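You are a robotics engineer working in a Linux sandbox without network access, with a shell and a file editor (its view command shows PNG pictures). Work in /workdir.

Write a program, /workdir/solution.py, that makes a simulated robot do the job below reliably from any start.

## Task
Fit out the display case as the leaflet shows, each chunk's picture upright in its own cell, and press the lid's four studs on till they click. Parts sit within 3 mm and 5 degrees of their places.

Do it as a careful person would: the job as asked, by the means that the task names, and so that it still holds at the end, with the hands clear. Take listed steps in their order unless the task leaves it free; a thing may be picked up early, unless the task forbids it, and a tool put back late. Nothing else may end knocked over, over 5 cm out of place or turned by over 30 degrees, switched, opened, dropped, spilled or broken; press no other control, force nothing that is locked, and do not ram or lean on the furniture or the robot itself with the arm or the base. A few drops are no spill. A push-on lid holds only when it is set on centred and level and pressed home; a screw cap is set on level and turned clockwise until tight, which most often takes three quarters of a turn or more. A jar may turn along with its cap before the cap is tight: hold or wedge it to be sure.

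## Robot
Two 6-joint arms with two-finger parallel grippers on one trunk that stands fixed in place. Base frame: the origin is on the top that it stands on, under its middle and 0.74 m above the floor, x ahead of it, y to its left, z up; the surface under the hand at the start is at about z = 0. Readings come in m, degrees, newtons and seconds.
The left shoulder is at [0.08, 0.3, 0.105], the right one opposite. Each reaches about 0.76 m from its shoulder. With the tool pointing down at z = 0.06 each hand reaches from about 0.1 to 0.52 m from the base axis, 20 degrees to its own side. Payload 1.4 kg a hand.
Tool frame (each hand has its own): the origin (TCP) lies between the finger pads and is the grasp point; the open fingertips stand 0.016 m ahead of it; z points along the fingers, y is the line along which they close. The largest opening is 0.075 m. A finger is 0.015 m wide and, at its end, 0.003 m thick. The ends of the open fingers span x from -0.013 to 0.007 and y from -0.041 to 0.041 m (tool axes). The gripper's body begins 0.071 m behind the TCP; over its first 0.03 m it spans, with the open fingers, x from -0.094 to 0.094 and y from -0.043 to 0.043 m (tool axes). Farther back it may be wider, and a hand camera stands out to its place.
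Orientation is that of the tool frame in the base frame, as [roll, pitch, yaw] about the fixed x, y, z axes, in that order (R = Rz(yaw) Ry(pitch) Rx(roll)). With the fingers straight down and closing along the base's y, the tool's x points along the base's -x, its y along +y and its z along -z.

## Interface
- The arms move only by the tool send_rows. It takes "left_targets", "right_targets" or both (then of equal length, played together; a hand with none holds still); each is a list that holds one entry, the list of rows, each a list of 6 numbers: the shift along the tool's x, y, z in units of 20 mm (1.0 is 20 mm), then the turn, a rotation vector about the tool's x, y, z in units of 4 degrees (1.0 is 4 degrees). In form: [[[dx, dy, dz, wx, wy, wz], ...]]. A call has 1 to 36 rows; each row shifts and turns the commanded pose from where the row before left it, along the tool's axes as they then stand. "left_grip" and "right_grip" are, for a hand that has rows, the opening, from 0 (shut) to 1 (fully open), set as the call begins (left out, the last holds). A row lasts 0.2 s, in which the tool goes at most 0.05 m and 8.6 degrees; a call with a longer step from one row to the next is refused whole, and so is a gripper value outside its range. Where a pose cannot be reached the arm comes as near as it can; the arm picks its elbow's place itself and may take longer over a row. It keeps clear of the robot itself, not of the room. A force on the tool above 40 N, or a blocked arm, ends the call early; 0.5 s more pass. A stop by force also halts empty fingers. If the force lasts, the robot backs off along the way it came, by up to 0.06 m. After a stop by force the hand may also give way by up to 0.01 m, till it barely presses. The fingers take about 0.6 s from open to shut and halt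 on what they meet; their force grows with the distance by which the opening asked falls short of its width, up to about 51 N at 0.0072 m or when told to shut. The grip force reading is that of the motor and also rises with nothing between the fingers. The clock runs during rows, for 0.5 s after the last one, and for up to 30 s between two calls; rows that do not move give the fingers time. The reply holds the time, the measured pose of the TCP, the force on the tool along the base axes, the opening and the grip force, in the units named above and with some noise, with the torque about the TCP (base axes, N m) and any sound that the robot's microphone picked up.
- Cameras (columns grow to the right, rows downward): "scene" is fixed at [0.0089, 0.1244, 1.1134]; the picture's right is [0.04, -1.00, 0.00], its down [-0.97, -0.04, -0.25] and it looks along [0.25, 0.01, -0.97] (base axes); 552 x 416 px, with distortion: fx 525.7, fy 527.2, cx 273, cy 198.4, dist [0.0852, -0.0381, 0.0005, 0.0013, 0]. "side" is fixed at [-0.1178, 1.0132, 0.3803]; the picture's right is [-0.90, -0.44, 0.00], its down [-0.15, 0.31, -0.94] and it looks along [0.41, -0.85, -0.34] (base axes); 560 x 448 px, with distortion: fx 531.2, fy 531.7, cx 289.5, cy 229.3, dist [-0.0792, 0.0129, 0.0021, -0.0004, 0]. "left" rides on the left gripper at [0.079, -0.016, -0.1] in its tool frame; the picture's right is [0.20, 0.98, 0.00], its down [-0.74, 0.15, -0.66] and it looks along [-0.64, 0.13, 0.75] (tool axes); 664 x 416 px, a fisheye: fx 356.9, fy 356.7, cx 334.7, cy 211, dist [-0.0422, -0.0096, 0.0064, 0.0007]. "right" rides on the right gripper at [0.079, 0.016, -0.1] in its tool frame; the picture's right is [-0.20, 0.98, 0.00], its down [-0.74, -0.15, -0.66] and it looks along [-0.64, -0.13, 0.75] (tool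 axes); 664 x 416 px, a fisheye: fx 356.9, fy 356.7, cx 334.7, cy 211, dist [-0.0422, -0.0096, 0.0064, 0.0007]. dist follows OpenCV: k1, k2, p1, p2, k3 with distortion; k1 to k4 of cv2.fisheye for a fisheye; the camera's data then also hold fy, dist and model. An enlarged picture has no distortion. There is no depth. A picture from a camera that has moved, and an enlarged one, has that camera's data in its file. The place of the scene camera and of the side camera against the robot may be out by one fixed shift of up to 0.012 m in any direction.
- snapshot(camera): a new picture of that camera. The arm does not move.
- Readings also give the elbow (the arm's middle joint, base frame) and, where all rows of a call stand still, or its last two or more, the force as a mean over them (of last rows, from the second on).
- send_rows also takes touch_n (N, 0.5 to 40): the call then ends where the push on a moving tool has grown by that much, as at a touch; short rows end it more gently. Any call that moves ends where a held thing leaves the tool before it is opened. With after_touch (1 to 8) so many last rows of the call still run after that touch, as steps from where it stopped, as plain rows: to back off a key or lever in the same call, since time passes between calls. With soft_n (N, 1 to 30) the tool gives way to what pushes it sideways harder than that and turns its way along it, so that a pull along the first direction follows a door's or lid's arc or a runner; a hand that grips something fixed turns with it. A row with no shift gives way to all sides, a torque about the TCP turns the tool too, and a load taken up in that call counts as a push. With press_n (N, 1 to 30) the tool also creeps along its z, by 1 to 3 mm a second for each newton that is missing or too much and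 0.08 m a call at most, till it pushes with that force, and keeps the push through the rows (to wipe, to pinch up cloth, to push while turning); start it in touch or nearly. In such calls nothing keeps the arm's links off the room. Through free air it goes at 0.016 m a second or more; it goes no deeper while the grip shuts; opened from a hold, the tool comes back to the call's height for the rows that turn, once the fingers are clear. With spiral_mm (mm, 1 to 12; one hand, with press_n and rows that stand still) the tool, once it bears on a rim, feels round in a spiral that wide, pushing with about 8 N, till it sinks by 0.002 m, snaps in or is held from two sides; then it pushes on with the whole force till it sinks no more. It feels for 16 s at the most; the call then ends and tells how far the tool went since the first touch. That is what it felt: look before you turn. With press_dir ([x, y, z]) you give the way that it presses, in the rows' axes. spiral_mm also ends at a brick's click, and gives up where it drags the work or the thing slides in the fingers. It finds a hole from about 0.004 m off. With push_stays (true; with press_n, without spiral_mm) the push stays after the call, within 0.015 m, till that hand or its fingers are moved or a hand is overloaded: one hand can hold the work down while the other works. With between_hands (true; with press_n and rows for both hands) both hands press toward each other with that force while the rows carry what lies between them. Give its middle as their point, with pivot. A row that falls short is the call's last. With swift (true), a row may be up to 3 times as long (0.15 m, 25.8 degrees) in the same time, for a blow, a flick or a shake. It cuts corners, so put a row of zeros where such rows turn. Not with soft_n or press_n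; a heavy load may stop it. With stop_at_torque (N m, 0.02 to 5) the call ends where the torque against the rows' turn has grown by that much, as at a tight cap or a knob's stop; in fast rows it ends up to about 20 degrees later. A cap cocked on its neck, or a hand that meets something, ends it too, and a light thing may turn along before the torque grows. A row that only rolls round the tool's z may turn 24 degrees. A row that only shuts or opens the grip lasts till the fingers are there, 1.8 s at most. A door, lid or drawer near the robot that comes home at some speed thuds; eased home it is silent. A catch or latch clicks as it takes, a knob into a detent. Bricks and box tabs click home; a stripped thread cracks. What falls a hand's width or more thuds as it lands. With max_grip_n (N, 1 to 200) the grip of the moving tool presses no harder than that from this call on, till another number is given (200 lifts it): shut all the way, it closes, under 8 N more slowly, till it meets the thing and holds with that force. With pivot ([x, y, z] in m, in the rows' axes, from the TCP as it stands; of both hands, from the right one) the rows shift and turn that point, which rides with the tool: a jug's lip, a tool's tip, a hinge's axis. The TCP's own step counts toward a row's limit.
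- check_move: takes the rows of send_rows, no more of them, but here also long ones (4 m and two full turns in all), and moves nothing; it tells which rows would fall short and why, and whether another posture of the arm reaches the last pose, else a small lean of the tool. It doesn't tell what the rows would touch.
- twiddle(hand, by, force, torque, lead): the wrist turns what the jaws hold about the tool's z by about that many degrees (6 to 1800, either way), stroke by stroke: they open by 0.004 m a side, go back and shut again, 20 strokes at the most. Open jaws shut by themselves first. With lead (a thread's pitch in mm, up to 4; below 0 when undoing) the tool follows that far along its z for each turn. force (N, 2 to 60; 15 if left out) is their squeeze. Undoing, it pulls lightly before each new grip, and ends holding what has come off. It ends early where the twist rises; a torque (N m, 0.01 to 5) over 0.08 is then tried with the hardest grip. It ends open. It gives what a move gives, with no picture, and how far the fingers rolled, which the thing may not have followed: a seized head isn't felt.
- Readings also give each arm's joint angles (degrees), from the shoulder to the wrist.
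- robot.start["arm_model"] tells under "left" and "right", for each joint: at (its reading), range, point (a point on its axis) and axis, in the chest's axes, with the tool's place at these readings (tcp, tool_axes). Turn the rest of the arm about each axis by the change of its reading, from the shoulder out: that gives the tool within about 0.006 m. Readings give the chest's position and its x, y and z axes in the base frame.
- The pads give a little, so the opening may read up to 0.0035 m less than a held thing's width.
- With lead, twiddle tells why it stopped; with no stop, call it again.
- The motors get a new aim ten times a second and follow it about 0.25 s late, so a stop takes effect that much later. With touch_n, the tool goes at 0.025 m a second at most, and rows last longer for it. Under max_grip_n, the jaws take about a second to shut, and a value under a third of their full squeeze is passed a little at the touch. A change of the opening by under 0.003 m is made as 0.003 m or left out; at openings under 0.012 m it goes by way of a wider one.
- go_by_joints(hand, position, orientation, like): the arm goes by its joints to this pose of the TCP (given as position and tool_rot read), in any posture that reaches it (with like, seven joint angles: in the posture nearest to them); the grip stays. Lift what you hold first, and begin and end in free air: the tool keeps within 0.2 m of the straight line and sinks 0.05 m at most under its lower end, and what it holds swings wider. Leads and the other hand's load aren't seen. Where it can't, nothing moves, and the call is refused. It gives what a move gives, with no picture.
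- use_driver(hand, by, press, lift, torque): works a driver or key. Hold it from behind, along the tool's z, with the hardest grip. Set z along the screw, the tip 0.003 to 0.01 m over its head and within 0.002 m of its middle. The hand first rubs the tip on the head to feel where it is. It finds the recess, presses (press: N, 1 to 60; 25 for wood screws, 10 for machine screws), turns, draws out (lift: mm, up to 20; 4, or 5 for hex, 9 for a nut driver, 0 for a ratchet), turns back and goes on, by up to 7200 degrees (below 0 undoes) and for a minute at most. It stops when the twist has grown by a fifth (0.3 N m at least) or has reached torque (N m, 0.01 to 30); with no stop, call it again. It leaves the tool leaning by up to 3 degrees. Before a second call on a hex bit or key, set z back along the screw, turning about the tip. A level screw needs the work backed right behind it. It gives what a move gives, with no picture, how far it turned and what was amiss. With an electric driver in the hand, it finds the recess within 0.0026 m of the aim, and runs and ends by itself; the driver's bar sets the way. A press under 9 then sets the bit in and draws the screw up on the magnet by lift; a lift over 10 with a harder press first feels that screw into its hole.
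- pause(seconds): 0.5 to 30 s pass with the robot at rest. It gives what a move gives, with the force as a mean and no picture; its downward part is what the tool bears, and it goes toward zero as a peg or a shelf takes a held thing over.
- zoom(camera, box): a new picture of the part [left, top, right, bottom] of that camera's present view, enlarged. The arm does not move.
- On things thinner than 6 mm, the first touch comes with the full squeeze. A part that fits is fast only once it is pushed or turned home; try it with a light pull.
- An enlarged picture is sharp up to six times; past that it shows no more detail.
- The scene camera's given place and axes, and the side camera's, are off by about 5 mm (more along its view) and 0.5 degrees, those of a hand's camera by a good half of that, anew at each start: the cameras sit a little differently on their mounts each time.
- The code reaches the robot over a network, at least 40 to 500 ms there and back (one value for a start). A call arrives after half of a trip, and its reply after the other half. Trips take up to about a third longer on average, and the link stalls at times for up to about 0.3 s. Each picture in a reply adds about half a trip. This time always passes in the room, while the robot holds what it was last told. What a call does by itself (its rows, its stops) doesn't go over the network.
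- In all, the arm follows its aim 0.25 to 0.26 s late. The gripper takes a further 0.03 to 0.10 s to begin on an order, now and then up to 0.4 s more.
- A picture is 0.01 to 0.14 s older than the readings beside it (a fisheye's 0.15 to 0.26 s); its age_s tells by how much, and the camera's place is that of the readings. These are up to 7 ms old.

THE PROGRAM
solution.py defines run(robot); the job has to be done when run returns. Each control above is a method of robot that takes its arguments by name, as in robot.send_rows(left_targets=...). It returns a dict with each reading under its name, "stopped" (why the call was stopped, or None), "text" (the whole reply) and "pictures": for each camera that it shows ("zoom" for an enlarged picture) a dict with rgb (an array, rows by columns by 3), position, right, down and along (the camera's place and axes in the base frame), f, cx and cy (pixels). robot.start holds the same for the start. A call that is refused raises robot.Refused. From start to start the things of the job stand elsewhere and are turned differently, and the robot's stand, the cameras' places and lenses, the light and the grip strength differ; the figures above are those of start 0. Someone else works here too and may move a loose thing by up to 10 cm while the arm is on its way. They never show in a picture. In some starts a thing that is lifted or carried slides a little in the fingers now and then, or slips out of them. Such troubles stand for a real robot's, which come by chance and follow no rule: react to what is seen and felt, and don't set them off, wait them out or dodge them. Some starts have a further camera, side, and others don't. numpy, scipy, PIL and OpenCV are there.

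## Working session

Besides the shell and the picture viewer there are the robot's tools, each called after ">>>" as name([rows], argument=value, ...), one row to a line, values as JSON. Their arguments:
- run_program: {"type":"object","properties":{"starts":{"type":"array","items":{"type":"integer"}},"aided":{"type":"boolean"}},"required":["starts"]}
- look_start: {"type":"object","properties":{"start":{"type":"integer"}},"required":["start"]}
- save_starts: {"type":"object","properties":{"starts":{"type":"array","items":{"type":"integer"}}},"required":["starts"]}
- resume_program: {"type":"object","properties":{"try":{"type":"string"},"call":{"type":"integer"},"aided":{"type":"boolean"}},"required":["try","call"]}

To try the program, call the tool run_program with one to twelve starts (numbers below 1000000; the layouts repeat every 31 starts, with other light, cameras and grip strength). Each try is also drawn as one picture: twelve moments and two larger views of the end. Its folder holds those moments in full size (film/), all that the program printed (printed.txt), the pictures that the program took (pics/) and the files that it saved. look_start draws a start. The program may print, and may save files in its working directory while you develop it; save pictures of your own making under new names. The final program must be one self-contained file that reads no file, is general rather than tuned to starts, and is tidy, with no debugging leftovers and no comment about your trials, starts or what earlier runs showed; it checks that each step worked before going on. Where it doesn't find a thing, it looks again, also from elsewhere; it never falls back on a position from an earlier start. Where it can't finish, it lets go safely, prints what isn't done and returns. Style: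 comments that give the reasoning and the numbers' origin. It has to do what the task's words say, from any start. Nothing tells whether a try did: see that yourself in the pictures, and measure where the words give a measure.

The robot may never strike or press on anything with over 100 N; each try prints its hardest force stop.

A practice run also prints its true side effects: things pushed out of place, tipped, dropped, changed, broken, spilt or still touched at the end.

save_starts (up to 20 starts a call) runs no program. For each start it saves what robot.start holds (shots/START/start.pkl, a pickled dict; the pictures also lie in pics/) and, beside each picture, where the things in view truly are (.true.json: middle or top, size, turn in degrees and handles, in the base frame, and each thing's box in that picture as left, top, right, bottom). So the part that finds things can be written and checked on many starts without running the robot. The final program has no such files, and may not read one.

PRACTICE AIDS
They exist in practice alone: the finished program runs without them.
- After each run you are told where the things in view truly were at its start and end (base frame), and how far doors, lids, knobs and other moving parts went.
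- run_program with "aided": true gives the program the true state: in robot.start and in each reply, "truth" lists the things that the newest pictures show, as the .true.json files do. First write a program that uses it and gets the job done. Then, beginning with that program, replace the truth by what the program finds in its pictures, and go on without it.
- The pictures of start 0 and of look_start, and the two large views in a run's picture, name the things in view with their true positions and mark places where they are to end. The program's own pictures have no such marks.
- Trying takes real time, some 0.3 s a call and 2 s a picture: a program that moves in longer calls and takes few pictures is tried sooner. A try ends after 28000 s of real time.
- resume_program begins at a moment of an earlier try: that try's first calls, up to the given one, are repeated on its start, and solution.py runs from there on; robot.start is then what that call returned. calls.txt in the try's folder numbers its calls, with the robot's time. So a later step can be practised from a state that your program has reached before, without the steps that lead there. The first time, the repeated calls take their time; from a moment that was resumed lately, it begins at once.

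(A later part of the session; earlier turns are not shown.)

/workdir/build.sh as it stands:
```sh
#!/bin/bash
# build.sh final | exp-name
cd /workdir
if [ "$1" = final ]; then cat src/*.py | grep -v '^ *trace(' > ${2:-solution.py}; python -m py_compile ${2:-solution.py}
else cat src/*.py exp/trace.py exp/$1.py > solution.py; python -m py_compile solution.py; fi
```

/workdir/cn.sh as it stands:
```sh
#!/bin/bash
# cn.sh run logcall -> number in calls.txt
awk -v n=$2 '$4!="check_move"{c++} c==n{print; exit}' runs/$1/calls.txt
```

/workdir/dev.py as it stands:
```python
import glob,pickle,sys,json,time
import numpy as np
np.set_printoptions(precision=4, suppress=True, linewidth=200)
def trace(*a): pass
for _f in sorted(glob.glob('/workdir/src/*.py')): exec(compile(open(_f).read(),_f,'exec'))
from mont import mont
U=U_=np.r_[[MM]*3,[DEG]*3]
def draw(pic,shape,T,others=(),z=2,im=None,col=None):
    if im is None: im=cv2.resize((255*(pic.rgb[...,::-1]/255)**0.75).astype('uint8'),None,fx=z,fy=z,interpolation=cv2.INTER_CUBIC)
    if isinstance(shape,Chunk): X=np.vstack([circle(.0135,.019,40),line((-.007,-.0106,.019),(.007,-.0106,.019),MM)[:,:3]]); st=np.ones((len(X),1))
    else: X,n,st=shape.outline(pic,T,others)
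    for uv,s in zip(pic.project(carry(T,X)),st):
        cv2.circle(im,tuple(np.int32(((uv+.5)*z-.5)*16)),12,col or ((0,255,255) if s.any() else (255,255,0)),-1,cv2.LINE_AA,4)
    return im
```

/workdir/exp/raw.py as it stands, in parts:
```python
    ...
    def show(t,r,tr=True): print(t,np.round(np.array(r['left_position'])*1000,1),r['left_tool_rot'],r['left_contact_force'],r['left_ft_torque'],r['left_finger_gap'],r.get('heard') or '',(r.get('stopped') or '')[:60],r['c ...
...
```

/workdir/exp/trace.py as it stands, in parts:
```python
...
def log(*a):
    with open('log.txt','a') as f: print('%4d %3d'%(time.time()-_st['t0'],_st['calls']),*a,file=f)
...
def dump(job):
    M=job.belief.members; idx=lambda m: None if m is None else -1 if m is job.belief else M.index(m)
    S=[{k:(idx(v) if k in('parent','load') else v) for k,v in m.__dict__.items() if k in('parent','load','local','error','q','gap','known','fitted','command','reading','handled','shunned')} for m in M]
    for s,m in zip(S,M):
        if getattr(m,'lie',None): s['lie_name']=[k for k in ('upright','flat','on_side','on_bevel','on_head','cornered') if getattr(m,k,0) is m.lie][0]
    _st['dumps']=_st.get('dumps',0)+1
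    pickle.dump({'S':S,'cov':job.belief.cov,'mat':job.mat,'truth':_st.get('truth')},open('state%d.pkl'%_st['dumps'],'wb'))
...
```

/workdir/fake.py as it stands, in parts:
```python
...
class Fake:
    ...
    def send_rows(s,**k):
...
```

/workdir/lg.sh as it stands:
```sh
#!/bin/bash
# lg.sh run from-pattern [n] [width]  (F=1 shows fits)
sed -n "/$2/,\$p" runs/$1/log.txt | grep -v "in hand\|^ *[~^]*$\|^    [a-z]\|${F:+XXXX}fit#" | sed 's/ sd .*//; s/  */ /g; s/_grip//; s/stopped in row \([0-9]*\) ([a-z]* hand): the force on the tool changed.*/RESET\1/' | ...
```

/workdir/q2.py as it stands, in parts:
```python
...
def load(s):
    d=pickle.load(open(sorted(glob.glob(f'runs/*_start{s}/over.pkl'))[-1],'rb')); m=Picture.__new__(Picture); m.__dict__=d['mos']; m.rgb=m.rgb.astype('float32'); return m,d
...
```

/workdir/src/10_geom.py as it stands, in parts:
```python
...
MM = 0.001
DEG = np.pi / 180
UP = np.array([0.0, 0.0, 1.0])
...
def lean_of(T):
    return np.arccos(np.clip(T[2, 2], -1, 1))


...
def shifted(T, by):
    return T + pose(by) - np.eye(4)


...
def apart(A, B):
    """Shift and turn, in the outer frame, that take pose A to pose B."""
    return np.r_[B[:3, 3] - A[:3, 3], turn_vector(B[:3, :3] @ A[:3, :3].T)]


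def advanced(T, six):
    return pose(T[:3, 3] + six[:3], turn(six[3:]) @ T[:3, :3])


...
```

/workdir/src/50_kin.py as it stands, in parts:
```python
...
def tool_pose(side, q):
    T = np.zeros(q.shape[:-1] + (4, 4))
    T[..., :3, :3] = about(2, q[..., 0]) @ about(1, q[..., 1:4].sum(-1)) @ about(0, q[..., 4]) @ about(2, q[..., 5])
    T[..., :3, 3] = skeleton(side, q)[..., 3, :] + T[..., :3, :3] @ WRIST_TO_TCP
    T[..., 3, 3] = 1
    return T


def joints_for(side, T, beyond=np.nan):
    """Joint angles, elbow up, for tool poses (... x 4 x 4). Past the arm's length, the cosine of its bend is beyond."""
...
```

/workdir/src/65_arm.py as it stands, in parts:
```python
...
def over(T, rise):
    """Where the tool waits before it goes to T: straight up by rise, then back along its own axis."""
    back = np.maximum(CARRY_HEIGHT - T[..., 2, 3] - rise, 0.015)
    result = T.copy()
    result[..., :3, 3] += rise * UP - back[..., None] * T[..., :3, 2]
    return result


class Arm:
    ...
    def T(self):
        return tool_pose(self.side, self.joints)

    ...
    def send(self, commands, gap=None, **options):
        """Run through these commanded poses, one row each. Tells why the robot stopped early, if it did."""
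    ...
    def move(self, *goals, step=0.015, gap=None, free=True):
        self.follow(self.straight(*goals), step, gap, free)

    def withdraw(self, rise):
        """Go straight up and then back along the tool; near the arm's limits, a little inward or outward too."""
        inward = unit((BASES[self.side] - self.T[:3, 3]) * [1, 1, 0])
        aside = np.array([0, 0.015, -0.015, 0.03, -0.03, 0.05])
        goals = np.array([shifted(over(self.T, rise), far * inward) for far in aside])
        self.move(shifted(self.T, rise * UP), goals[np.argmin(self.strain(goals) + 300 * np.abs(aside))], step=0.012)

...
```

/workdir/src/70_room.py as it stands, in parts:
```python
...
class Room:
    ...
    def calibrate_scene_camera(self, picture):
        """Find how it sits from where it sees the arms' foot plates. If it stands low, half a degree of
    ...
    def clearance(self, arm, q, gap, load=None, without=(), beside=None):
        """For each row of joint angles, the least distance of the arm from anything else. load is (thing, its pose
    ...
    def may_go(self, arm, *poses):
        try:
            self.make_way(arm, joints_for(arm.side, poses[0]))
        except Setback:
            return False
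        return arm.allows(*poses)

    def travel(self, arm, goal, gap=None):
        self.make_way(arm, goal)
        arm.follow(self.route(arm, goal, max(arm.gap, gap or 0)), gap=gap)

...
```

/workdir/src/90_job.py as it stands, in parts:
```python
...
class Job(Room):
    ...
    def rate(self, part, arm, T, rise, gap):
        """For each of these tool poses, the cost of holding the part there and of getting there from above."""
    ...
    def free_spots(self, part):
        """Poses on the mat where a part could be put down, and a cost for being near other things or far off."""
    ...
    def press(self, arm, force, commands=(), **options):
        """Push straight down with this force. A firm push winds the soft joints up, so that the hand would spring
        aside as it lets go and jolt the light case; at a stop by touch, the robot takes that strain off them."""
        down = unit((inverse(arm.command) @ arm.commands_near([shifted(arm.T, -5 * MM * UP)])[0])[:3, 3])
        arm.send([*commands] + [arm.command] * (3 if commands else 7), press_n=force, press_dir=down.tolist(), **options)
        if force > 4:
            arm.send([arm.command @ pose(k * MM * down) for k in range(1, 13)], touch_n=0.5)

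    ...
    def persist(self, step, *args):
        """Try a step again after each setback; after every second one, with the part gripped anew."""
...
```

```bash
cd /workdir && cat exp/raw.py; ./lg.sh 053_start120 "VARIANT C" 200 150 | grep -v "inspected\|line up\|down \[" | sed -n '8,32p'; echo ...;  grep -B22 -A2 "JOLT" runs/053_start120/log.txt | grep -v "fit#\|in hand\|inspected" | head -24 | sed 's/  */ /g' | cut -c1-200
```

```text
import numpy as np
from scipy.spatial.transform import Rotation as Rot
CH='red yellow blue pink green black orange purple'.split()
def truth(robot):
    T=robot.snapshot(camera='scene')['truth']+robot.snapshot(camera='left')['truth']
    c=[t for t in T if t['name'].startswith('disp')][0]; R=Rot.from_euler('z',c['yaw'],degrees=True).as_matrix()
    D={t['name'].split()[0]:np.array(t['centre'])*1000 for t in T}
    return 'case',np.array(c['centre'])*1000,c['yaw'],c['tilt'],'chunks',[D[k].round().astype(int).tolist() for k in ('red','pink') if k in D]
def run(robot):
    r=robot.start
    def show(t,r,tr=True): print(t,np.round(np.array(r['left_position'])*1000,1),r['left_tool_rot'],r['left_contact_force'],r['left_ft_torque'],r['left_finger_gap'],r.get('heard') or '',(r.get('stopped') or '')[:60],r['clock'],*(truth(robot) if tr else ()))
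    show('start',r)
    R=Rot.from_euler('xyz',r['left_tool_rot'],degrees=True).as_matrix()
    d=list(R.T@[0,0,-1]); still=[[[0]*6]*7]
    def press(f,n=7,tr=True,**k): r=robot.send_rows(left_targets=[[[0]*6]*n],press_n=f,press_dir=d,**k); show(f,r,tr); return r
1148 427 send l 8 {} [305.5 114.1 102.9] F [-1.5, 0.9, -1.3] gap 0.0 stopped in row 7 (left hand): the held thing left the tool; the commanded pose is
1148 427 SETBACK#2 the left arm was held up @ lift_lid fetch take withdraw move follow
1150 428 send l 13 {} [305.2 346. 172.1] F [-0.48, -0.75, 0.59] gap 0.0 head pan, tilt: [7.4, 58.8]
1154 431 FOUND lid ['upright'] [304.19 115.8 43.63] z [0. 0.01 1. ] x [ 0.99 0.16 -0. ] TRUE []
1154 431 plan lid at [0.3 0.12 0.03] taking 0.00 direct 0.00 left tilt 0 None
1158 432 send l 26 {'left': 0.53} [308.3 116.5 105.2] F [-0.72, 1.19, -0.57] gap 0.04 head pan, tilt: [7.4, 58.8]
1159 433 surprise 5.173210123632713
1159 433 surprise 4.852181376487551
1159 433 surprise 4.0581077358595445
1159 433 FOUND lid ['upright'] [305.67 116.38 48.13] z [-0.03 0.07 1. ] x [0.99 0.17 0.02] TRUE []
1160 434 send l 5 {} [303.4 116.1 80.3] F [0.56, -0.93, -0.03] gap 0.04 head pan, tilt: [7.4, 58.8]
1164 436 send l 7 {} [305. 113.4 58.3] F [-0.76, -1.19, 9.63] gap 0.04 head pan, tilt: [7.4, 58.8]
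1167 437 send l 4 {} [305. 113.4 58.3] F [-0.81, -0.78, 9.24] gap 0.04 head pan, tilt: [7.4, 58.8]
1167 437 at grasp [-0.53 1.16 -3.38 0.2 0.14 0.2 ]
1172 438 send l 5 {'left': 0.0} [304.3 114.9 58.4] F [-0.33, -0.53, 6.95] gap 0.0213 head pan, tilt: [7.4, 58.8]
1176 439 send l 7 {} [303.4 115.3 99.5] F [-0.5, 0.16, -3.17] gap 0.0213 head pan, tilt: [7.4, 58.8]
1185 440 send l 28 {} [156. 558.5 101.5] F [0.1, -0.2, -1.63] gap 0.0213 head pan, tilt: [7.4, 58.8]
1190 442 send l 13 {} [152.8 561.4 25.6] F [0.74, -0.89, 3.08] gap 0.0213 head pan, tilt: [7.4, 58.8]
1193 443 send l 7 {'press_n': 2} [153.2 561.2 25.7] F [-0.44, -1.07, 0.69] gap 0.0213 head pan, tilt: [7.4, 58.8]
1194 444 send l 5 {'left': 0.53} [152. 560.1 24.8] F [0.18, 0.72, 0.07] gap 0.0403 head pan, tilt: [7.4, 58.8]
1196 445 send l 10 {} [153.1 559.6 100.9] F [-0.19, 0.04, -0.89] gap 0.0403 head pan, tilt: [7.4, 58.8]
1198 446 send l 16 {'left': 1.0} [376.8 176.3 178.1] F [0.57, 0.25, 0.29] gap 0.075 head pan, tilt: [7.4, 58.8]
1200 447 plan lid at [0.15 0.56 0. ] taking 0.00 direct 0.00 left tilt 0 None
1203 448 send l 16 {'left': 0.53} [151. 557.9 99.4] F [-0.2, -0.53, 0.02] gap 0.04 head pan, tilt: [7.4, 58.8]
1205 450 send l 7 {} [149.2 562.5 47.9] F [-0.11, -0.26, 0.66] gap 0.04 head pan, tilt: [7.4, 58.8]
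...
1548 602 send l 10 {} [149.5 562.4 70.4] F [-0.1, 0.9, -0.3] gap 0.0 stopped in row 5 (left hand): the held thing left the tool; the commanded pose is now the measured one head pan, tilt: [7.4, 58.8] 
1548 602 SETBACK#3 the left arm was held up @ install place fetch take withdraw move follow
1549 603 send l 7 {} [149.9 562.7 114.8] F [0.11, 0.15, -0.6] gap 0.0 head pan, tilt: [7.4, 58.8]
1551 604 send l 13 {} [251.4 458.9 173. ] F [-0.6, 0.45, 1.01] gap 0.0 head pan, tilt: [7.4, 58.8]
1556 608 FOUND lid ['upright'] [308.56 115.23 39.54] z [0.03 0.04 1. ] x [ 0.98 0.18 -0.04] TRUE []
1556 608 plan lid at [0.31 0.11 0.03] taking 0.28 direct 0.38 left tilt 13 None
1559 609 send l 17 {'left_grip': 0.53} [317.3 122.6 103.4] F [-0.16, 0.0, 0.0] gap 0.04 head pan, tilt: [7.4, 58.8]
1561 611 send l 6 {} [316.7 119.2 68.7] F [0.05, 0.12, 0.8] gap 0.04 head pan, tilt: [7.4, 58.8]
1565 613 send l 7 {} [317.2 118. 47.3] F [3.05, 6.71, 19.95] gap 0.04 head pan, tilt: [7.4, 58.8]
1567 614 send l 4 {} [317. 117.7 47.1] F [0.38, 4.98, 11.39] gap 0.0403 head pan, tilt: [7.4, 58.8]
1570 615 send l 4 {} [316.9 117.6 47.2] F [0.46, 5.0, 11.27] gap 0.0403 head pan, tilt: [7.4, 58.8]
1572 616 send l 4 {} [317.1 117.5 47.6] F [-0.77, 3.3, 5.79] gap 0.0403 head pan, tilt: [7.4, 58.8]
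1572 616 at grasp [ 1.88 1.86 -5.75 0.62 -0.49 0.12]
1575 616 JOLT {dis: [6,-2,0,3],red: [5,-8,0,4],yel: [5,-5,0,3],blu: [5,-2,0,3],pin: [4,2,0,2],gre: [8,-7,0,3],bla: [8,-4,0,3],ora: [7,0,0,3],pur: [7,3,0,3]}
1575 617 send l 5 {'left_grip': 0.0} [314.8 111.2 51.5] F [-0.81, 0.85, 7.56] gap 0.0 head pan, tilt: [7.4, 58.8]
1578 618 send l 5 {'left_grip': 0.53} [326.4 106.8 52.4] F [1.16, -0.25, 7.55] gap 0.0398 head pan, tilt: [7.4, 58.8]
--
1616 635 FOUND lid ['upright'] [308.81 118.25 40.74] z [-0. 0.07 1. ] x [ 0.97 0.22 -0.01] TRUE []
1619 636 send l 7 {} [312.1 119.5 52.5] F [0.77, -0.01, 8.21] gap 0.04 head pan, tilt: [7.4, 58.8]
1621 637 send l 4 {} [311.7 118.3 52.6] F [-0.7, 1.56, 7.21] gap 0.04 head pan, tilt: [7.4, 58.8]
1621 637 at grasp [-0.34 -1.12 0.39 -0.24 -0.06 0.05]
1624 638 send l 5 {'left_grip': 0.0} [310. 118.3 52.5] F [0.11, 0.92, 5.73] gap 0.0 head pan, tilt: [7.4, 58.8]
1628 639 send l 5 {'left_grip': 0.53} [310.8 118. 53.3] F [-0.01, 0.15, 0.94] gap 0.04 head pan, tilt: [7.4, 58.8]
1630 640 send l 8 {} [309.3 116.6 103.5] F [0.17, 0.02, -0.78] gap 0.04 head pan, tilt: [7.4, 58.8]
```

```bash
cd /workdir && cat > exp/e16.py <<'E'
# joint stiffness
import traceback
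def run(robot):
    try:
        job=Job(robot); job.calibrate_scene_camera(job.lenses["scene"]); job.persist(job.survey)
        stud=job.studs[0]; spots,c=job.free_spots(stud); rng=np.random.default_rng(1); out=[]; n=0
        for s in rng.permutation(len(spots)):
            arm=job.arms[n%2]; g=stud.lie.grips[rng.integers(len(stud.lie.grips))]; T=spots[s]@g
            if abs(180-lean_of(T)/DEG)>21 or job.rate(stud,arm,T[None],0.02,0)[0]>0.3: continue
            if job.clearance(arm,joints_for(arm.side,shifted(T,0.04*UP)[None]),0)[0]<0.035 or not job.may_go(arm,T): continue
            job.travel(arm,joints_for(arm.side,over(T,0.02)),0); arm.move(shifted(T,6*MM*UP)); job.press(arm,2)
            base=arm.command
            for d in (0,3,6,10,15,20,10,3,0):
                goal=shifted(base,-d*MM*UP); stop=arm.send([advanced(arm.command,k/4*apart(arm.command,goal)) for k in (1,2,3,4,4,4,4)])
                r=arm.reply; out.append(dict(n=n,d=d,side=arm.side,cmd=goal,read=arm.reading,q=arm.q,F=r[arm.side+'_contact_force'],M=r[arm.side+'_ft_torque'],stop=stop,J=r[arm.side+'_joint angles']))
                if stop or arm.bearing>24 and d<20: break
            arm.command=arm.reading if stop else arm.command
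            arm.withdraw(0.03); n+=1
            pickle.dump(out,open('stiff.pkl','wb'))
            if n==6: break
        log('DONE')
    except Exception: log(traceback.format_exc())
E
./build.sh e16
```

```text
(no output)
```

>>> run_program(starts=[104,117,118], aided=true)

```text
start 104: the program ran to its end; ended at 304 s after 101 calls; force stops 0; side effects: none; picture: runs/054_start104/film.png
truly, at the start (base frame, m): display case middle [0.231, 0.161, 0.024], turned -94.0 degrees; long divider middle [0.328, 0.48, 0.019], turned -73.0 degrees; short divider middle [0.237, 0.451, 0.019], turned -73.0 degrees; short divider middle [0.267, 0.461, 0.019], turned -73.0 degrees; short divider middle [0.298, 0.47, 0.019], turned -73.0 degrees; red painted chunk middle [0.321, -0.113, 0.01], turned 106.0 degrees; yellow painted chunk middle [0.283, -0.21, 0.01], turned -178.0 degrees; blue painted chunk middle [0.418, -0.315, 0.01], turned 100.0 degrees; pink painted chunk middle [0.368, 0.205, 0.01], turned 147.0 degrees; green painted chunk middle [0.382, -0.025, 0.01], turned 170.0 degrees; black painted chunk middle [0.224, -0.25, 0.01], turned -29.0 degrees; orange painted chunk middle [0.218, -0.148, 0.01], turned -3.0 degrees; purple painted chunk middle [0.293, -0.42, 0.01], turned -152.0 degrees; clear lid middle [0.538, -0.172, 0.012], turned 168.0 degrees; press stud middle [0.404, 0.326, 0.008], turned 115.0 degrees; press stud middle [0.528, 0.539, 0.008], turned 84.0 degrees
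truly, at the end (base frame, m): display case middle [0.231, 0.161, 0.024], turned -94.0 degrees; long divider middle [0.328, 0.48, 0.019], turned -73.0 degrees; short divider middle [0.237, 0.451, 0.019], turned -73.0 degrees; short divider middle [0.267, 0.461, 0.019], turned -73.0 degrees; short divider middle [0.298, 0.47, 0.019], turned -73.0 degrees; red painted chunk middle [0.321, -0.113, 0.01], turned 106.0 degrees; yellow painted chunk middle [0.283, -0.21, 0.01], turned -178.0 degrees; blue painted chunk middle [0.418, -0.315, 0.01], turned 100.0 degrees; pink painted chunk middle [0.368, 0.205, 0.01], turned 147.0 degrees; green painted chunk middle [0.382, -0.025, 0.01], turned 170.0 degrees; black painted chunk middle [0.224, -0.25, 0.01], turned -29.0 degrees; orange painted chunk middle [0.218, -0.148, 0.01], turned -3.0 degrees; purple painted chunk middle [0.293, -0.42, 0.01], turned -152.0 degrees; clear lid middle [0.538, -0.172, 0.012], turned 168.0 degrees; press stud middle [0.404, 0.326, 0.008], turned 115.0 degrees; press stud middle [0.528, 0.539, 0.008], turned 84.0 degrees

start 117: the program ran to its end; ended at 353 s after 105 calls; force stops 0; side effects: none; picture: runs/054_start117/film.png
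truly, at the start (base frame, m): display case middle [0.333, -0.023, 0.024], turned 99.0 degrees; long divider middle [0.371, 0.352, 0.019], turned -88.0 degrees; short divider middle [0.275, 0.349, 0.019], turned -88.0 degrees; short divider middle [0.307, 0.35, 0.019], turned -88.0 degrees; short divider middle [0.339, 0.351, 0.019], turned -88.0 degrees; red painted chunk middle [0.49, -0.141, 0.01], turned 46.0 degrees; yellow painted chunk middle [0.376, -0.223, 0.01], turned 151.0 degrees; blue painted chunk middle [0.318, -0.421, 0.01], turned -19.0 degrees; pink painted chunk middle [0.176, -0.061, 0.01], turned 156.0 degrees; green painted chunk middle [0.17, -0.219, 0.01], turned 119.0 degrees; black painted chunk middle [0.261, -0.528, 0.01], turned 112.0 degrees; orange painted chunk middle [0.391, -0.565, 0.01], turned -131.0 degrees; purple painted chunk middle [0.211, -0.384, 0.01], turned -154.0 degrees; clear lid middle [0.509, -0.366, 0.012], turned 84.0 degrees; press stud middle [0.084, 0.091, 0.008], turned 161.0 degrees; press stud middle [0.255, 0.228, 0.008], turned -10.0 degrees
truly, at the end (base frame, m): display case middle [0.333, -0.023, 0.024], turned 99.0 degrees; long divider middle [0.371, 0.352, 0.019], turned -88.0 degrees; short divider middle [0.275, 0.349, 0.019], turned -88.0 degrees; short divider middle [0.307, 0.35, 0.019], turned -88.0 degrees; short divider middle [0.339, 0.351, 0.019], turned -88.0 degrees; red painted chunk middle [0.49, -0.141, 0.01], turned 46.0 degrees; yellow painted chunk middle [0.376, -0.223, 0.01], turned 151.0 degrees; blue painted chunk middle [0.318, -0.421, 0.01], turned -19.0 degrees; pink painted chunk middle [0.176, -0.061, 0.01], turned 156.0 degrees; green painted chunk middle [0.17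, -0.219, 0.01], turned 119.0 degrees; black painted chunk middle [0.261, -0.528, 0.01], turned 112.0 degrees; orange painted chunk middle [0.391, -0.565, 0.01], turned -131.0 degrees; purple painted chunk middle [0.211, -0.384, 0.01], turned -154.0 degrees; clear lid middle [0.509, -0.366, 0.012], turned 84.0 degrees; press stud middle [0.084, 0.091, 0.008], turned 161.0 degrees; press stud middle [0.255, 0.228, 0.008], turned -10.0 degrees

start 118: the program ran to its end; ended at 223 s after 101 calls; force stops 0; side effects: none; picture: runs/054_start118/film.png
truly, at the start (base frame, m): display case middle [0.359, 0.214, 0.024], turned -95.0 degrees; long divider middle [0.262, 0.529, 0.019], turned -106.0 degrees; short divider middle [0.169, 0.555, 0.019], turned -106.0 degrees; short divider middle [0.2, 0.547, 0.019], turned -106.0 degrees; short divider middle [0.231, 0.538, 0.019], turned -106.0 degrees; red painted chunk middle [0.141, -0.176, 0.01], turned 51.0 degrees; yellow painted chunk middle [0.206, 0.145, 0.01], turned 113.0 degrees; blue painted chunk middle [0.211, -0.2, 0.01], turned -79.0 degrees; pink painted chunk middle [0.093, 0.005, 0.01], turned 0.0 degrees; green painted chunk middle [0.259, -0.033, 0.01], turned 44.0 degrees; black painted chunk middle [0.315, -0.107, 0.01], turned 78.0 degrees; orange painted chunk middle [0.184, -0.276, 0.01], turned -27.0 degrees; purple painted chunk middle [0.229, -0.094, 0.01], turned -145.0 degrees; clear lid middle [0.468, -0.124, 0.012], turned -81.0 degrees; press stud middle [0.634, 0.599, 0.008], turned -45.0 degrees; press stud middle [0.501, 0.328, 0.008], turned -156.0 degrees
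truly, at the end (base frame, m): display case middle [0.359, 0.214, 0.024], turned -95.0 degrees; long divider middle [0.262, 0.529, 0.019], turned -106.0 degrees; short divider middle [0.169, 0.555, 0.019], turned -106.0 degrees; short divider middle [0.2, 0.547, 0.019], turned -106.0 degrees; short divider middle [0.231, 0.538, 0.019], turned -106.0 degrees; red painted chunk middle [0.141, -0.176, 0.01], turned 51.0 degrees; yellow painted chunk middle [0.206, 0.145, 0.01], turned 113.0 degrees; blue painted chunk middle [0.211, -0.2, 0.01], turned -79.0 degrees; pink painted chunk middle [0.093, 0.005, 0.01], turned 0.0 degrees; green painted chunk middle [0.259, -0.033, 0.01], turned 44.0 degrees; black painted chunk middle [0.315, -0.107, 0.01], turned 78.0 degrees; orange painted chunk middle [0.184, -0.276, 0.01], turned -27.0 degrees; purple painted chunk middle [0.229, -0.094, 0.01], turned -145.0 degrees; clear lid middle [0.468, -0.124, 0.012], turned -81.0 degrees; press stud middle [0.634, 0.599, 0.008], turned -45.0 degrees; press stud middle [0.501, 0.328, 0.008], turned -156.0 degrees
```

```bash
cd /workdir && export OMP_NUM_THREADS=1 PYTHONPATH=.:$PYTHONPATH; tail -qn1 runs/054_*/log.txt; cat > stiff.py <<'E'
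from dev import *
import glob
np.set_printoptions(precision=2,suppress=True,linewidth=220)
def jac(side,q):
    T,*N=tool_pose(side,q+np.vstack([np.zeros(6),1e-5*np.eye(6)])); return np.array([apart(T,n) for n in N]).T/1e-5
for f in sorted(glob.glob('runs/054_*/stiff.pkl')):
    D=pickle.load(open(f,'rb')); E=[];Tq=[]
    for d in D:
        e=joints_for(d['side'],d['cmd'])-d['q']; t=-jac(d['side'],d['q']).T@np.r_[d['F'],d['M']]; E.append(e); Tq.append(t)
        if '104' in f and d['n']<3: print(d['n'],d['d'],'F',np.array(d['F']),'e',e/DEG,'tau',t,'moved',apart([x for x in D if x['n']==d['n']][0]['read'],d['read'])/np.r_[[MM]*3,[DEG]*3],d['stop'] or '')
    E,Tq=np.array(E),np.array(Tq)
    k=(E*Tq).sum(0)/(E*E).sum(0); print(f,'kp',k,'resid',(Tq-k*E).std(0),'range',np.abs(Tq).max(0))
E
python stiff.py; grep -n "def apart" -A12 src/10_geom.py
```

```text
 253 101 DONE
 303 105 DONE
 154 101 DONE
0 0 F [1.  0.8 3.2] e [0. 0. 0. 0. 0. 0.] tau [-0.26  1.29  1.08  0.21 -0.24  0.05] moved [0. 0. 0. 0. 0. 0.] 
0 3 F [0.8 3.7 9.1] e [-0.12  0.18  0.18 -0.39 -0.4  -0.05] tau [-1.43  3.56  2.64  0.29 -0.38  0.06] moved [ 0.   -0.2  -0.4  -0.38 -0.13  0.1 ] 
0 6 F [-0.2  5.2 12.9] e [-0.11  0.6   0.09 -0.52 -0.51  0.01] tau [-2.08  4.93  3.35  0.16 -0.47  0.04] moved [-0.1  -0.6  -0.8  -0.41 -0.34  0.16] 
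0 10 F [-2.   6.2 16.4] e [-0.26  0.87  0.32 -1.12 -0.81  0.02] tau [-2.57  6.11  3.73 -0.19 -0.57 -0.03] moved [-0.5  -0.5  -1.5  -0.72 -0.35  0.33] 
0 15 F [-4.2  8.2 23.3] e [-0.46  1.28  0.45 -1.69 -1.3  -0.02] tau [-3.49  8.53  4.84 -0.59 -0.85 -0.11] moved [-0.9  -0.5  -2.4  -1.2  -0.52  0.53] 
0 20 F [-5.6  9.6 26.9] e [-0.64  1.4   0.62 -2.52 -1.78 -0.2 ] tau [-4.1   9.74  5.31 -0.85 -0.96 -0.17] moved [-2.5  -1.1  -5.   -1.82 -0.24  0.58] 
0 10 F [-2.4  6.9 16.3] e [-0.52  0.6   0.44 -1.23 -1.49 -0.16] tau [-2.88  6.06  3.66 -0.23 -0.48 -0.04] moved [-0.4  -0.4  -1.7  -1.45 -0.4   0.47] 
0 3 F [-2.   1.1  5.6] e [-0.15  0.05  0.34 -0.54 -0.49 -0.12] tau [-0.55  1.95  0.82 -0.39 -0.25 -0.08] moved [ 0.1  -0.2  -0.4  -0.5  -0.07  0.07] 
0 0 F [0.3 0.6 3.3] e [-0.08 -0.05 -0.01  0.02 -0.29 -0.1 ] tau [-0.22  1.27  0.88  0.05 -0.24  0.01] moved [ 0.1  -0.2   0.1  -0.28 -0.1  -0.  ] 
1 0 F [-0.2 -0.7 -0.1] e [ 0.01  0.02 -0.02 -0.01 -0.    0.01] tau [ 0.14 -0.02 -0.02  0.   -0.13  0.  ] moved [0. 0. 0. 0. 0. 0.] 
1 3 F [ 1.  -0.3  0.5] e [-0.32  0.11  0.04 -0.06  0.01 -0.32] tau [ 0.04  0.17  0.47  0.25  0.02 -0.05] moved [ 0.6   1.   -2.5  -0.02 -0.1   0.  ] 
1 6 F [-1.2 -0.4  0.7] e [-0.27  0.08  0.02 -0.    0.01 -0.26] tau [ 0.1   0.03 -0.2  -0.25 -0.1   0.05] moved [ 0.6   0.8  -5.7  -0.02 -0.1   0.  ] 
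1 10 F [-2.6 -2.5 16.9] e [-0.15  0.36  0.45 -0.92  0.2  -0.15] tau [ 0.52  2.68  3.14 -0.52  0.14  0.1 ] moved [-0.1   1.2  -7.    0.22  0.05 -0.  ] 
1 15 F [-3.8 -3.3 28.1] e [-0.15  0.68  0.73 -2.02  0.17 -0.17] tau [ 0.69  4.41  5.26 -0.86  0.39  0.16] moved [-2.3   1.8  -9.9   0.34  0.53 -0.02] 
2 0 F [0.3 0.4 4.3] e [ 0.  0.  0.  0.  0. -0.] tau [-0.17  1.41  0.91 -0.11  0.17 -0.  ] moved [0. 0. 0. 0. 0. 0.] 
2 3 F [ 1.3 -2.2 11.7] e [ 0.07  0.2   0.21 -0.45  0.22  0.07] tau [ 0.41  4.03  3.23  0.26  0.07 -0.03] moved [-0.2   0.4  -0.8   0.2  -0.09  0.01] 
2 6 F [ 1.  -1.7 16. ] e [ 0.12  0.46  0.41 -0.87  0.5   0.14] tau [ 0.32  5.39  3.96  0.02  0.21 -0.01] moved [-0.1   0.9  -1.3   0.42 -0.28  0.02] 
2 10 F [-0.5 -2.9 23.2] e [ 0.2   0.91  0.44 -1.17  0.76  0.23] tau [ 0.95  7.68  5.31 -0.28  0.07  0.07] moved [-0.2   1.3  -2.4   0.53 -0.57  0.04] 
2 15 F [-2.2 -2.4 27.6] e [ 0.16  1.19  0.7  -2.21  0.75  0.27] tau [ 1.1   8.84  5.55 -0.86  0.07  0.16] moved [-2.    2.8  -4.4   0.81 -0.16  0.11] 
runs/054_start104/stiff.pkl kp [299.99 436.27 420.34  15.57  26.38  10.02] resid [0.85 1.06 1.07 0.22 0.16 0.07] range [4.1  9.74 5.82 0.86 0.96 0.17]
runs/054_start117/stiff.pkl kp [ 53.96 404.37 333.21   6.77  26.31   4.28] resid [0.27 0.97 0.87 0.17 0.12 0.03] range [0.91 6.7  7.38 0.65 0.44 0.08]
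runs/054_start118/stiff.pkl kp [362.68 429.96 392.51   7.39  31.    10.93] resid [0.6  1.05 1.15 0.32 0.14 0.04] range [3.41 9.18 6.01 0.82 0.76 0.11]
72:def apart(A, B):
73-    """Shift and turn, in the outer frame, that take pose A to pose B."""
74-    return np.r_[B[:3, 3] - A[:3, 3], turn_vector(B[:3, :3] @ A[:3, :3].T)]
75-
76-
77-def advanced(T, six):
78-    return pose(T[:3, 3] + six[:3], turn(six[3:]) @ T[:3, :3])
79-
80-
81-def adjoint(T):
82-    """Takes a small change in T's own frame to the same change in the outer frame."""
83-    R = T[:3, :3]
84-    return np.block([[R, np.cross(T[:3, 3], R.T).T], [np.zeros((3, 3)), R]])
```

```bash
cd /workdir && for d in runs/052_* runs/053_*; do echo -n "$(basename $d | cut -c10-) "; sed -n '/plan stud/,$p' $d/log.txt | grep " touch \| sought \|thumb\|snap\|SETBACK\|'press_n': [23]0" | sed 's/^ *[0-9]* *[0-9]* *//; s/\[ */[ /g; s/  */ /g' | awk '{if($1=="touch"){t=$5; printf " | t%.0f",$5} else if($1=="sought"){ if($5!=t) printf " S%.0f",$5} else if($1=="thumb") printf " th"; else if($1=="send"){ match($0,/F \[[^]]*\]/); split(substr($0,RSTART+3,RLENGTH-4),F,","); printf " %.0f/%.0f%s",sqrt(F[1]^2+F[2]^2),F[3],($0~/snap/?"*":"")} else printf " #"}' | cut -c1-200; echo; done
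```

```text
103  | t10 S5 | t9 S4 3/17* | t8 S3 4/17* | t7 S5 2/17 th 5/26* | t3 2/17*

104  | t2 3/18 th 5/24* # # # # | t-6 4/19 # # # # # # # # # # # #

107  | t2 5/19* | t1 3/17 th 4/22* | t2 3/18* | t3 4/20*

108 
109  | t8 S4 2/17 th 4/23* | t2 4/17 th 4/22* | t1 3/18 3/0* | t1 3/17*

110  | t2 3/19 th 4/23* | t2 5/20* | t2 5/19 th 4/24* | t2 1/17 th 4/22*

111  | t1 4/18* | t1 3/19 2/0* | t2 4/18 th 5/22* | t2 3/19 2/2*

112  | t3 3/18* | t1 3/18 th 4/22* | t6 S1 3/17* | t1 2/18*

113  | t1 3/19* | t9 S3 4/16 th 3/24* | t2 4/17 th 4/24* # | t6 S1 3/18*

93  | t2 3/18* | t1 4/17 th 9/19* | t1 5/16* # # | t3 3/19*

97  | t7 S2 3/17 th 5/23* | t2 7/20* | t3 3/19* | t2 5/17 th 7/21*

99  | t3 0/16* | t3 3/18* | t3 7/19* | t2 4/18 3/-0*

104 
108  | t3 4/17 3/-0* | t2 5/18 th 5/23* | t3 3/19* | t1 3/19 th 4/24*

112  | t3 3/18* | t2 3/17 th 4/23* | t1 3/18 2/-1* | t1 2/18*

114  | t3 6/18 th 4/23* | t3 3/18 th 5/23* | t2 4/18* | t3 3/18 2/1*

115  # # # # # # # # # # # # # # # #

116  | t8 S3 6/17 th 5/22* | t2 1/18 1/1* | t3 3/18 th 5/25* # # # | t3 3/18*

117  | t3 2/18* | t7 S2 4/17* | t1 3/18 2/0* | t2 6/18 th 5/24*

118  | t2 4/17* | t2 6/19 2/0* | t3 4/19* | t1 8/15 # # | t3 3/18 th 3/25*

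119  | t2 7/18 th 4/23* | t2 3/19* | t1 3/19 2/-0* | t3 6/18 th 5/21*

120 
121  | t2 2/17 th 4/23* | t2 3/18* | t3 3/19 1/1* | t3 6/19*

97 
```

```bash
cd /workdir && ./cn.sh 053_start119 426; sed -n '425,432p' runs/053_start119/calls.txt; cat exp/raw.py > solution.py; cat >> solution.py <<'E'
    dn=(np.array(d)*0.05).tolist()
    for k in range(9):
        r=robot.send_rows(left_targets=[[dn+[0]*3,[0]*6]]); show(k,r)
E
sed -i "s/for k in ('red','pink')/for k in ('red','pink','green','purple')/; s/D\[k\].round()/D[k][:2].round()/" solution.py exp/raw.py
```

```text
444 967.8 s send_rows
425 928.5 s send_rows
426 928.8 s snapshot
427 931.4 s send_rows
428 931.7 s snapshot
429 935.0 s send_rows
430 935.4 s snapshot
431 938.0 s send_rows
432 938.3 s snapshot
```

```bash
cd /workdir && sed -n '440,447p' runs/053_start119/calls.txt
```

```text
440 953.6 s snapshot
441 957.6 s send_rows
442 957.9 s snapshot
443 959.8 s send_rows
444 967.8 s send_rows
445 970.0 s send_rows
446 970.3 s snapshot
447 972.7 s send_rows
```

>>> resume_program(try="053_start119", call=444, aided=true)

```text
start 119: the program ran to its end; ended at 988 s after 29 calls; force stops 0; side effects: case lid is still touched; picture: runs/055_start119/film.png
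truly, at the start (base frame, m): display case middle [0.301, 0.147, 0.024], turned -1.0 degrees; long divider middle [0.384, 0.382, 0.019], turned -113.0 degrees; short divider middle [0.295, 0.419, 0.019], turned -113.0 degrees; short divider middle [0.325, 0.407, 0.019], turned -113.0 degrees; short divider middle [0.354, 0.395, 0.019], turned -113.0 degrees; red painted chunk middle [0.307, -0.077, 0.01], turned -103.0 degrees; yellow painted chunk middle [0.221, -0.145, 0.01], turned -152.0 degrees; blue painted chunk middle [0.347, -0.229, 0.01], turned -176.0 degrees; pink painted chunk middle [0.299, 0.001, 0.01], turned -156.0 degrees; green painted chunk middle [0.171, -0.251, 0.01], turned 22.0 degrees; black painted chunk middle [0.29, -0.259, 0.01], turned 164.0 degrees; orange painted chunk middle [0.236, -0.036, 0.01], turned 98.0 degrees; purple painted chunk middle [0.152, -0.048, 0.01], turned 132.0 degrees; clear lid middle [0.546, -0.068, 0.012], turned 11.0 degrees; press stud middle [0.264, 0.561, 0.008], turned -77.0 degrees; press stud middle [0.28, 0.297, 0.008], turned 129.0 degrees
truly, at the end (base frame, m): display case middle [0.301, 0.145, 0.024], turned -1.0 degrees; long divider middle [0.301, 0.145, 0.022], turned 179.0 degrees; short divider middle [0.369, 0.144, 0.022], turned 89.0 degrees; short divider middle [0.233, 0.146, 0.022], turned 89.0 degrees; short divider middle [0.301, 0.145, 0.022], turned 89.0 degrees; red painted chunk middle [0.2, 0.181, 0.018], turned 0.0 degrees; yellow painted chunk middle [0.267, 0.181, 0.018], turned 0.0 degrees; blue painted chunk middle [0.335, 0.178, 0.018], turned -1.0 degrees; pink painted chunk middle [0.403, 0.175, 0.018], turned -1.0 degrees; green painted chunk middle [0.198, 0.119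, 0.018], turned -2.0 degrees; black painted chunk middle [0.266, 0.118, 0.018], turned -2.0 degrees; orange painted chunk middle [0.333, 0.118, 0.018], turned -1.0 degrees; purple painted chunk middle [0.402, 0.114, 0.018], turned -1.0 degrees; clear lid middle [0.301, 0.145, 0.048], turned -1.0 degrees; press stud middle [0.264, 0.561, 0.008], turned -77.0 degrees; press stud middle [0.28, 0.297, 0.008], turned 129.0 degrees
start [300.2 148.7  61.4] [177.3, -3.6, -123.3] [1.7, 0.0, -2.1] [0.01, 0.03, 0.0] 0.0213   967.8 case [301. 147.  24.] -1.0 0 chunks [[200, 182], [404, 175], [198, 118], [402, 114]]
0 [300.1 148.6  61. ] [177.3, -3.6, -123.3] [1.3, -0.9, -2.7] [0.0, 0.03, 0.03] 0.0213   969.9 case [301. 147.  24.] -1.0 0 chunks [[200, 182], [404, 175], [198, 118], [402, 114]]
1 [300.2 148.4  60. ] [177.4, -3.6, -123.4] [0.4, -0.2, -1.8] [0.03, 0.02, 0.0] 0.0213   972.2 case [301. 147.  24.] -1.0 0 chunks [[200, 182], [404, 175], [198, 118], [402, 114]]
2 [300.1 148.5  59. ] [177.4, -3.6, -123.4] [0.7, -0.6, -2.7] [-0.01, 0.01, 0.0] 0.0213   974.3 case [301. 147.  24.] -1.0 0 chunks [[200, 182], [404, 175], [198, 118], [402, 114]]
3 [300.  148.4  57.8] [177.5, -3.6, -123.4] [1.8, -0.8, -2.4] [0.01, 0.03, -0.04] 0.0213   976.4 case [301. 147.  24.] -1.0 0 chunks [[200, 182], [404, 175], [198, 118], [402, 114]]
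4 [300.5 149.   57.7] [177.5, -3.6, -123.2] [-0.8, 0.1, -1.8] [0.01, 0.0, -0.02] 0.0213   978.6 case [301. 147.  24.] -1.0 0 chunks [[200, 182], [404, 175], [198, 118], [402, 114]]
5 [300.5 148.7  56.9] [177.5, -3.6, -123.3] [0.0, -0.3, -2.4] [0.01, 0.01, -0.01] 0.0213   980.7 case [301. 147.  24.] -1.0 0 chunks [[200, 182], [404, 175], [198, 118], [402, 114]]
6 [300.6 149.   55.4] [177.5, -3.6, -123.2] [-1.1, -0.9, -1.4] [-0.02, -0.03, -0.03] 0.0213   982.8 case [301. 147.  24.] -1.0 0 chunks [[200, 182], [404, 175], [198, 118], [402, 114]]
7 [300.5 148.7  55.1] [177.6, -3.6, -123.3] [0.9, 0.6, 2.3] [0.06, -0.01, 0.02] 0.0213   984.8 case [301. 147.  24.] -1.0 0 chunks [[200, 181], [403, 175], [198, 119], [402, 114]]
8 [301.  148.1  54.6] [177.7, -3.8, -123.2] [-0.9, 2.2, 0.7] [-0.08, -0.06, 0.08] 0.0213   986.9 case [301. 145.  24.] -1.0 0 chunks [[200, 181], [403, 175], [198, 119], [402, 114]]
```

```bash
cd /workdir && cat exp/raw.py > solution.py; cat >> solution.py <<'E'
    def mv(v,n=1,tr=False,**k):
        r=robot.send_rows(left_targets=[[list(R.T@np.array(v)/20/n)+[0]*3]*n+[[0]*6]*2],**k); return r
    def st(t,r):
        T=r['truth']; D={x['name'].split()[0]:(np.array(x['centre'])*1000).round().astype(int).tolist() for x in T}
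        print(t,np.round(np.array(r['left_position'])*1000,1),r['left_contact_force'],r.get('heard') or '',[D.get(k) for k in ('display','clear')],[D.get(k,[0,0])[:2] for k in ('red','pink','green','purple')])
    robot.snapshot(camera='left')
    for rep,side in enumerate(([0,0],[0,0],[0,-1],[0,1],[1,0],[-1,0])):
        st('down',mv(side+[-5],3)); st('open',mv([0,0,0],3,left_grip=0.5)); st('shut',mv([0,0,0],3,left_grip=0)); st('up',mv([-side[0],-side[1],5],3))
E
```

```text
(no output)
```

>>> resume_program(try="053_start119", call=444, aided=true)

```text
start 119: the program ran to its end; ended at 1016 s after 27 calls; force stops 0; side effects: case lid is still touched; picture: runs/056_start119/film.png
truly, at the start (base frame, m): display case middle [0.301, 0.147, 0.024], turned -1.0 degrees; long divider middle [0.384, 0.382, 0.019], turned -113.0 degrees; short divider middle [0.295, 0.419, 0.019], turned -113.0 degrees; short divider middle [0.325, 0.407, 0.019], turned -113.0 degrees; short divider middle [0.354, 0.395, 0.019], turned -113.0 degrees; red painted chunk middle [0.307, -0.077, 0.01], turned -103.0 degrees; yellow painted chunk middle [0.221, -0.145, 0.01], turned -152.0 degrees; blue painted chunk middle [0.347, -0.229, 0.01], turned -176.0 degrees; pink painted chunk middle [0.299, 0.001, 0.01], turned -156.0 degrees; green painted chunk middle [0.171, -0.251, 0.01], turned 22.0 degrees; black painted chunk middle [0.29, -0.259, 0.01], turned 164.0 degrees; orange painted chunk middle [0.236, -0.036, 0.01], turned 98.0 degrees; purple painted chunk middle [0.152, -0.048, 0.01], turned 132.0 degrees; clear lid middle [0.546, -0.068, 0.012], turned 11.0 degrees; press stud middle [0.264, 0.561, 0.008], turned -77.0 degrees; press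 stud middle [0.28, 0.297, 0.008], turned 129.0 degrees
truly, at the end (base frame, m): display case middle [0.301, 0.147, 0.024], turned -1.0 degrees; long divider middle [0.301, 0.147, 0.022], turned 178.0 degrees; short divider middle [0.369, 0.146, 0.022], turned 89.0 degrees; short divider middle [0.233, 0.15, 0.022], turned 89.0 degrees; short divider middle [0.301, 0.148, 0.022], turned 88.0 degrees; red painted chunk middle [0.2, 0.182, 0.018], turned -1.0 degrees; yellow painted chunk middle [0.267, 0.181, 0.018], turned -1.0 degrees; blue painted chunk middle [0.335, 0.179, 0.018], turned -1.0 degrees; pink painted chunk middle [0.403, 0.175, 0.018], turned -1.0 degrees; green painted chunk middle [0.198, 0.118, 0.018], turned -2.0 degrees; black painted chunk middle [0.266, 0.118, 0.018], turned -2.0 degrees; orange painted chunk middle [0.333, 0.118, 0.018], turned -1.0 degrees; purple painted chunk middle [0.402, 0.114, 0.018], turned -1.0 degrees; clear lid middle [0.3, 0.147, 0.05], turned -2.0 degrees; press stud middle [0.264, 0.561, 0.008], turned -77.0 degrees; press stud middle [0.28, 0.297, 0.008], turned 129.0 degrees

down [300.  148.5  57.5] [0.8, 0.2, -2.0]  [[301, 147, 24], [300, 147, 48]] [[200, 182], [404, 175], [198, 118], [402, 114]]
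open [299.9 148.3  57.4] [0.7, 0.1, -0.2]  [[301, 147, 24], [300, 147, 48]] [[200, 182], [404, 175], [198, 118], [402, 114]]
shut [299.8 148.1  57.6] [0.2, 0.0, -0.5]  [[301, 147, 24], [300, 147, 48]] [[200, 182], [404, 175], [198, 118], [402, 114]]
up [300.1 148.5  59.4] [0.5, -0.6, -3.5]  [[301, 147, 24], [301, 147, 49]] [[200, 182], [404, 175], [198, 118], [402, 114]]
down [300.1 147.8  57.2] [0.2, 1.3, 0.8]  [[301, 147, 24], [301, 147, 48]] [[200, 182], [404, 175], [198, 118], [402, 114]]
open [300.  147.8  57.2] [1.0, 0.2, 0.4]  [[301, 147, 24], [301, 147, 48]] [[200, 182], [404, 175], [198, 118], [402, 114]]
shut [300.  147.8  57.2] [1.6, -0.2, -1.2]  [[301, 147, 24], [301, 147, 48]] [[200, 182], [404, 175], [198, 118], [402, 114]]
up [299.9 148.6  60.1] [0.0, 0.7, -3.7]  [[301, 147, 24], [300, 147, 50]] [[200, 182], [404, 175], [198, 118], [402, 114]]
down [300.3 149.1  57.7] [1.3, -0.8, -0.8]  [[301, 147, 24], [300, 147, 48]] [[200, 182], [404, 175], [198, 118], [402, 114]]
open [299.8 149.6  57.2] [1.3, -0.8, 0.6]  [[301, 147, 24], [300, 147, 48]] [[200, 182], [404, 175], [198, 118], [402, 114]]
shut [300.  148.9  57.2] [0.4, 0.2, 0.0]  [[301, 147, 24], [300, 147, 48]] [[200, 182], [403, 175], [198, 118], [402, 114]]
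up [300.1 148.6  60.9] [-1.3, -0.5, -3.3]  [[301, 147, 24], [301, 147, 51]] [[200, 182], [403, 175], [198, 118], [402, 114]]
down [301.3 148.4  58.1] [-0.7, -0.3, -1.9]  [[301, 147, 24], [301, 146, 48]] [[200, 182], [403, 175], [198, 118], [402, 114]]
open [301.  148.5  57.9] [0.8, -0.5, 0.6]  [[301, 147, 24], [301, 147, 48]] [[200, 182], [403, 175], [198, 118], [402, 114]]
shut [300.7 148.2  58. ] [0.0, -0.7, 0.0]  [[301, 147, 24], [301, 147, 48]] [[200, 182], [403, 175], [198, 118], [402, 114]]
up [300.7 148.6  60.7] [-0.3, -0.8, -3.3]  [[301, 147, 24], [301, 147, 50]] [[200, 182], [403, 175], [198, 118], [402, 114]]
down [299.5 148.3  58. ] [-0.3, -0.2, 0.8]  [[301, 147, 24], [300, 147, 48]] [[200, 182], [403, 175], [198, 118], [402, 114]]
open [299.3 148.   58. ] [-0.1, -0.1, 0.3]  [[301, 147, 24], [300, 147, 48]] [[200, 182], [403, 175], [198, 118], [402, 114]]
shut [299.4 148.   58.1] [0.1, 1.1, 0.2]  [[301, 147, 24], [300, 147, 48]] [[200, 182], [403, 175], [198, 118], [402, 114]]
up [300.1 148.5  60.6] [-0.2, -0.8, -3.4]  [[301, 147, 24], [300, 147, 50]] [[200, 182], [403, 175], [198, 118], [402, 114]]
```

```bash
cd /workdir && for d in runs/043_* runs/052_* runs/053_*; do sed -n '/plan lid/,$p' $d/log.txt | grep -v "fit#\|in hand\|JOLT\|surprise" | sed 's/\[ */[ /g' | awk '{if($3=="send"){match($0,/F \[[^]]*\]/); split(substr($0,RSTART+3,RLENGTH-4),F,","); f0=f; f=F[3]; rows=$5} if($3=="shallow"&&rows==36){printf "\n%.1f F %.1f>%.1f tilt %.1f %.1f:",$7,f0,f,$8,$9; on=1} else if($3=="shallow")on=0; if(on&&$3=="pressed"&&rows==7)printf " p%.0f",$7; if(on&&$3=="after")printf " a%.0f",$8}'; done | sort -n | awk 'NF' | paste - - - | column -t -s $'\t'
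```

```text
bash: column: command not found
```

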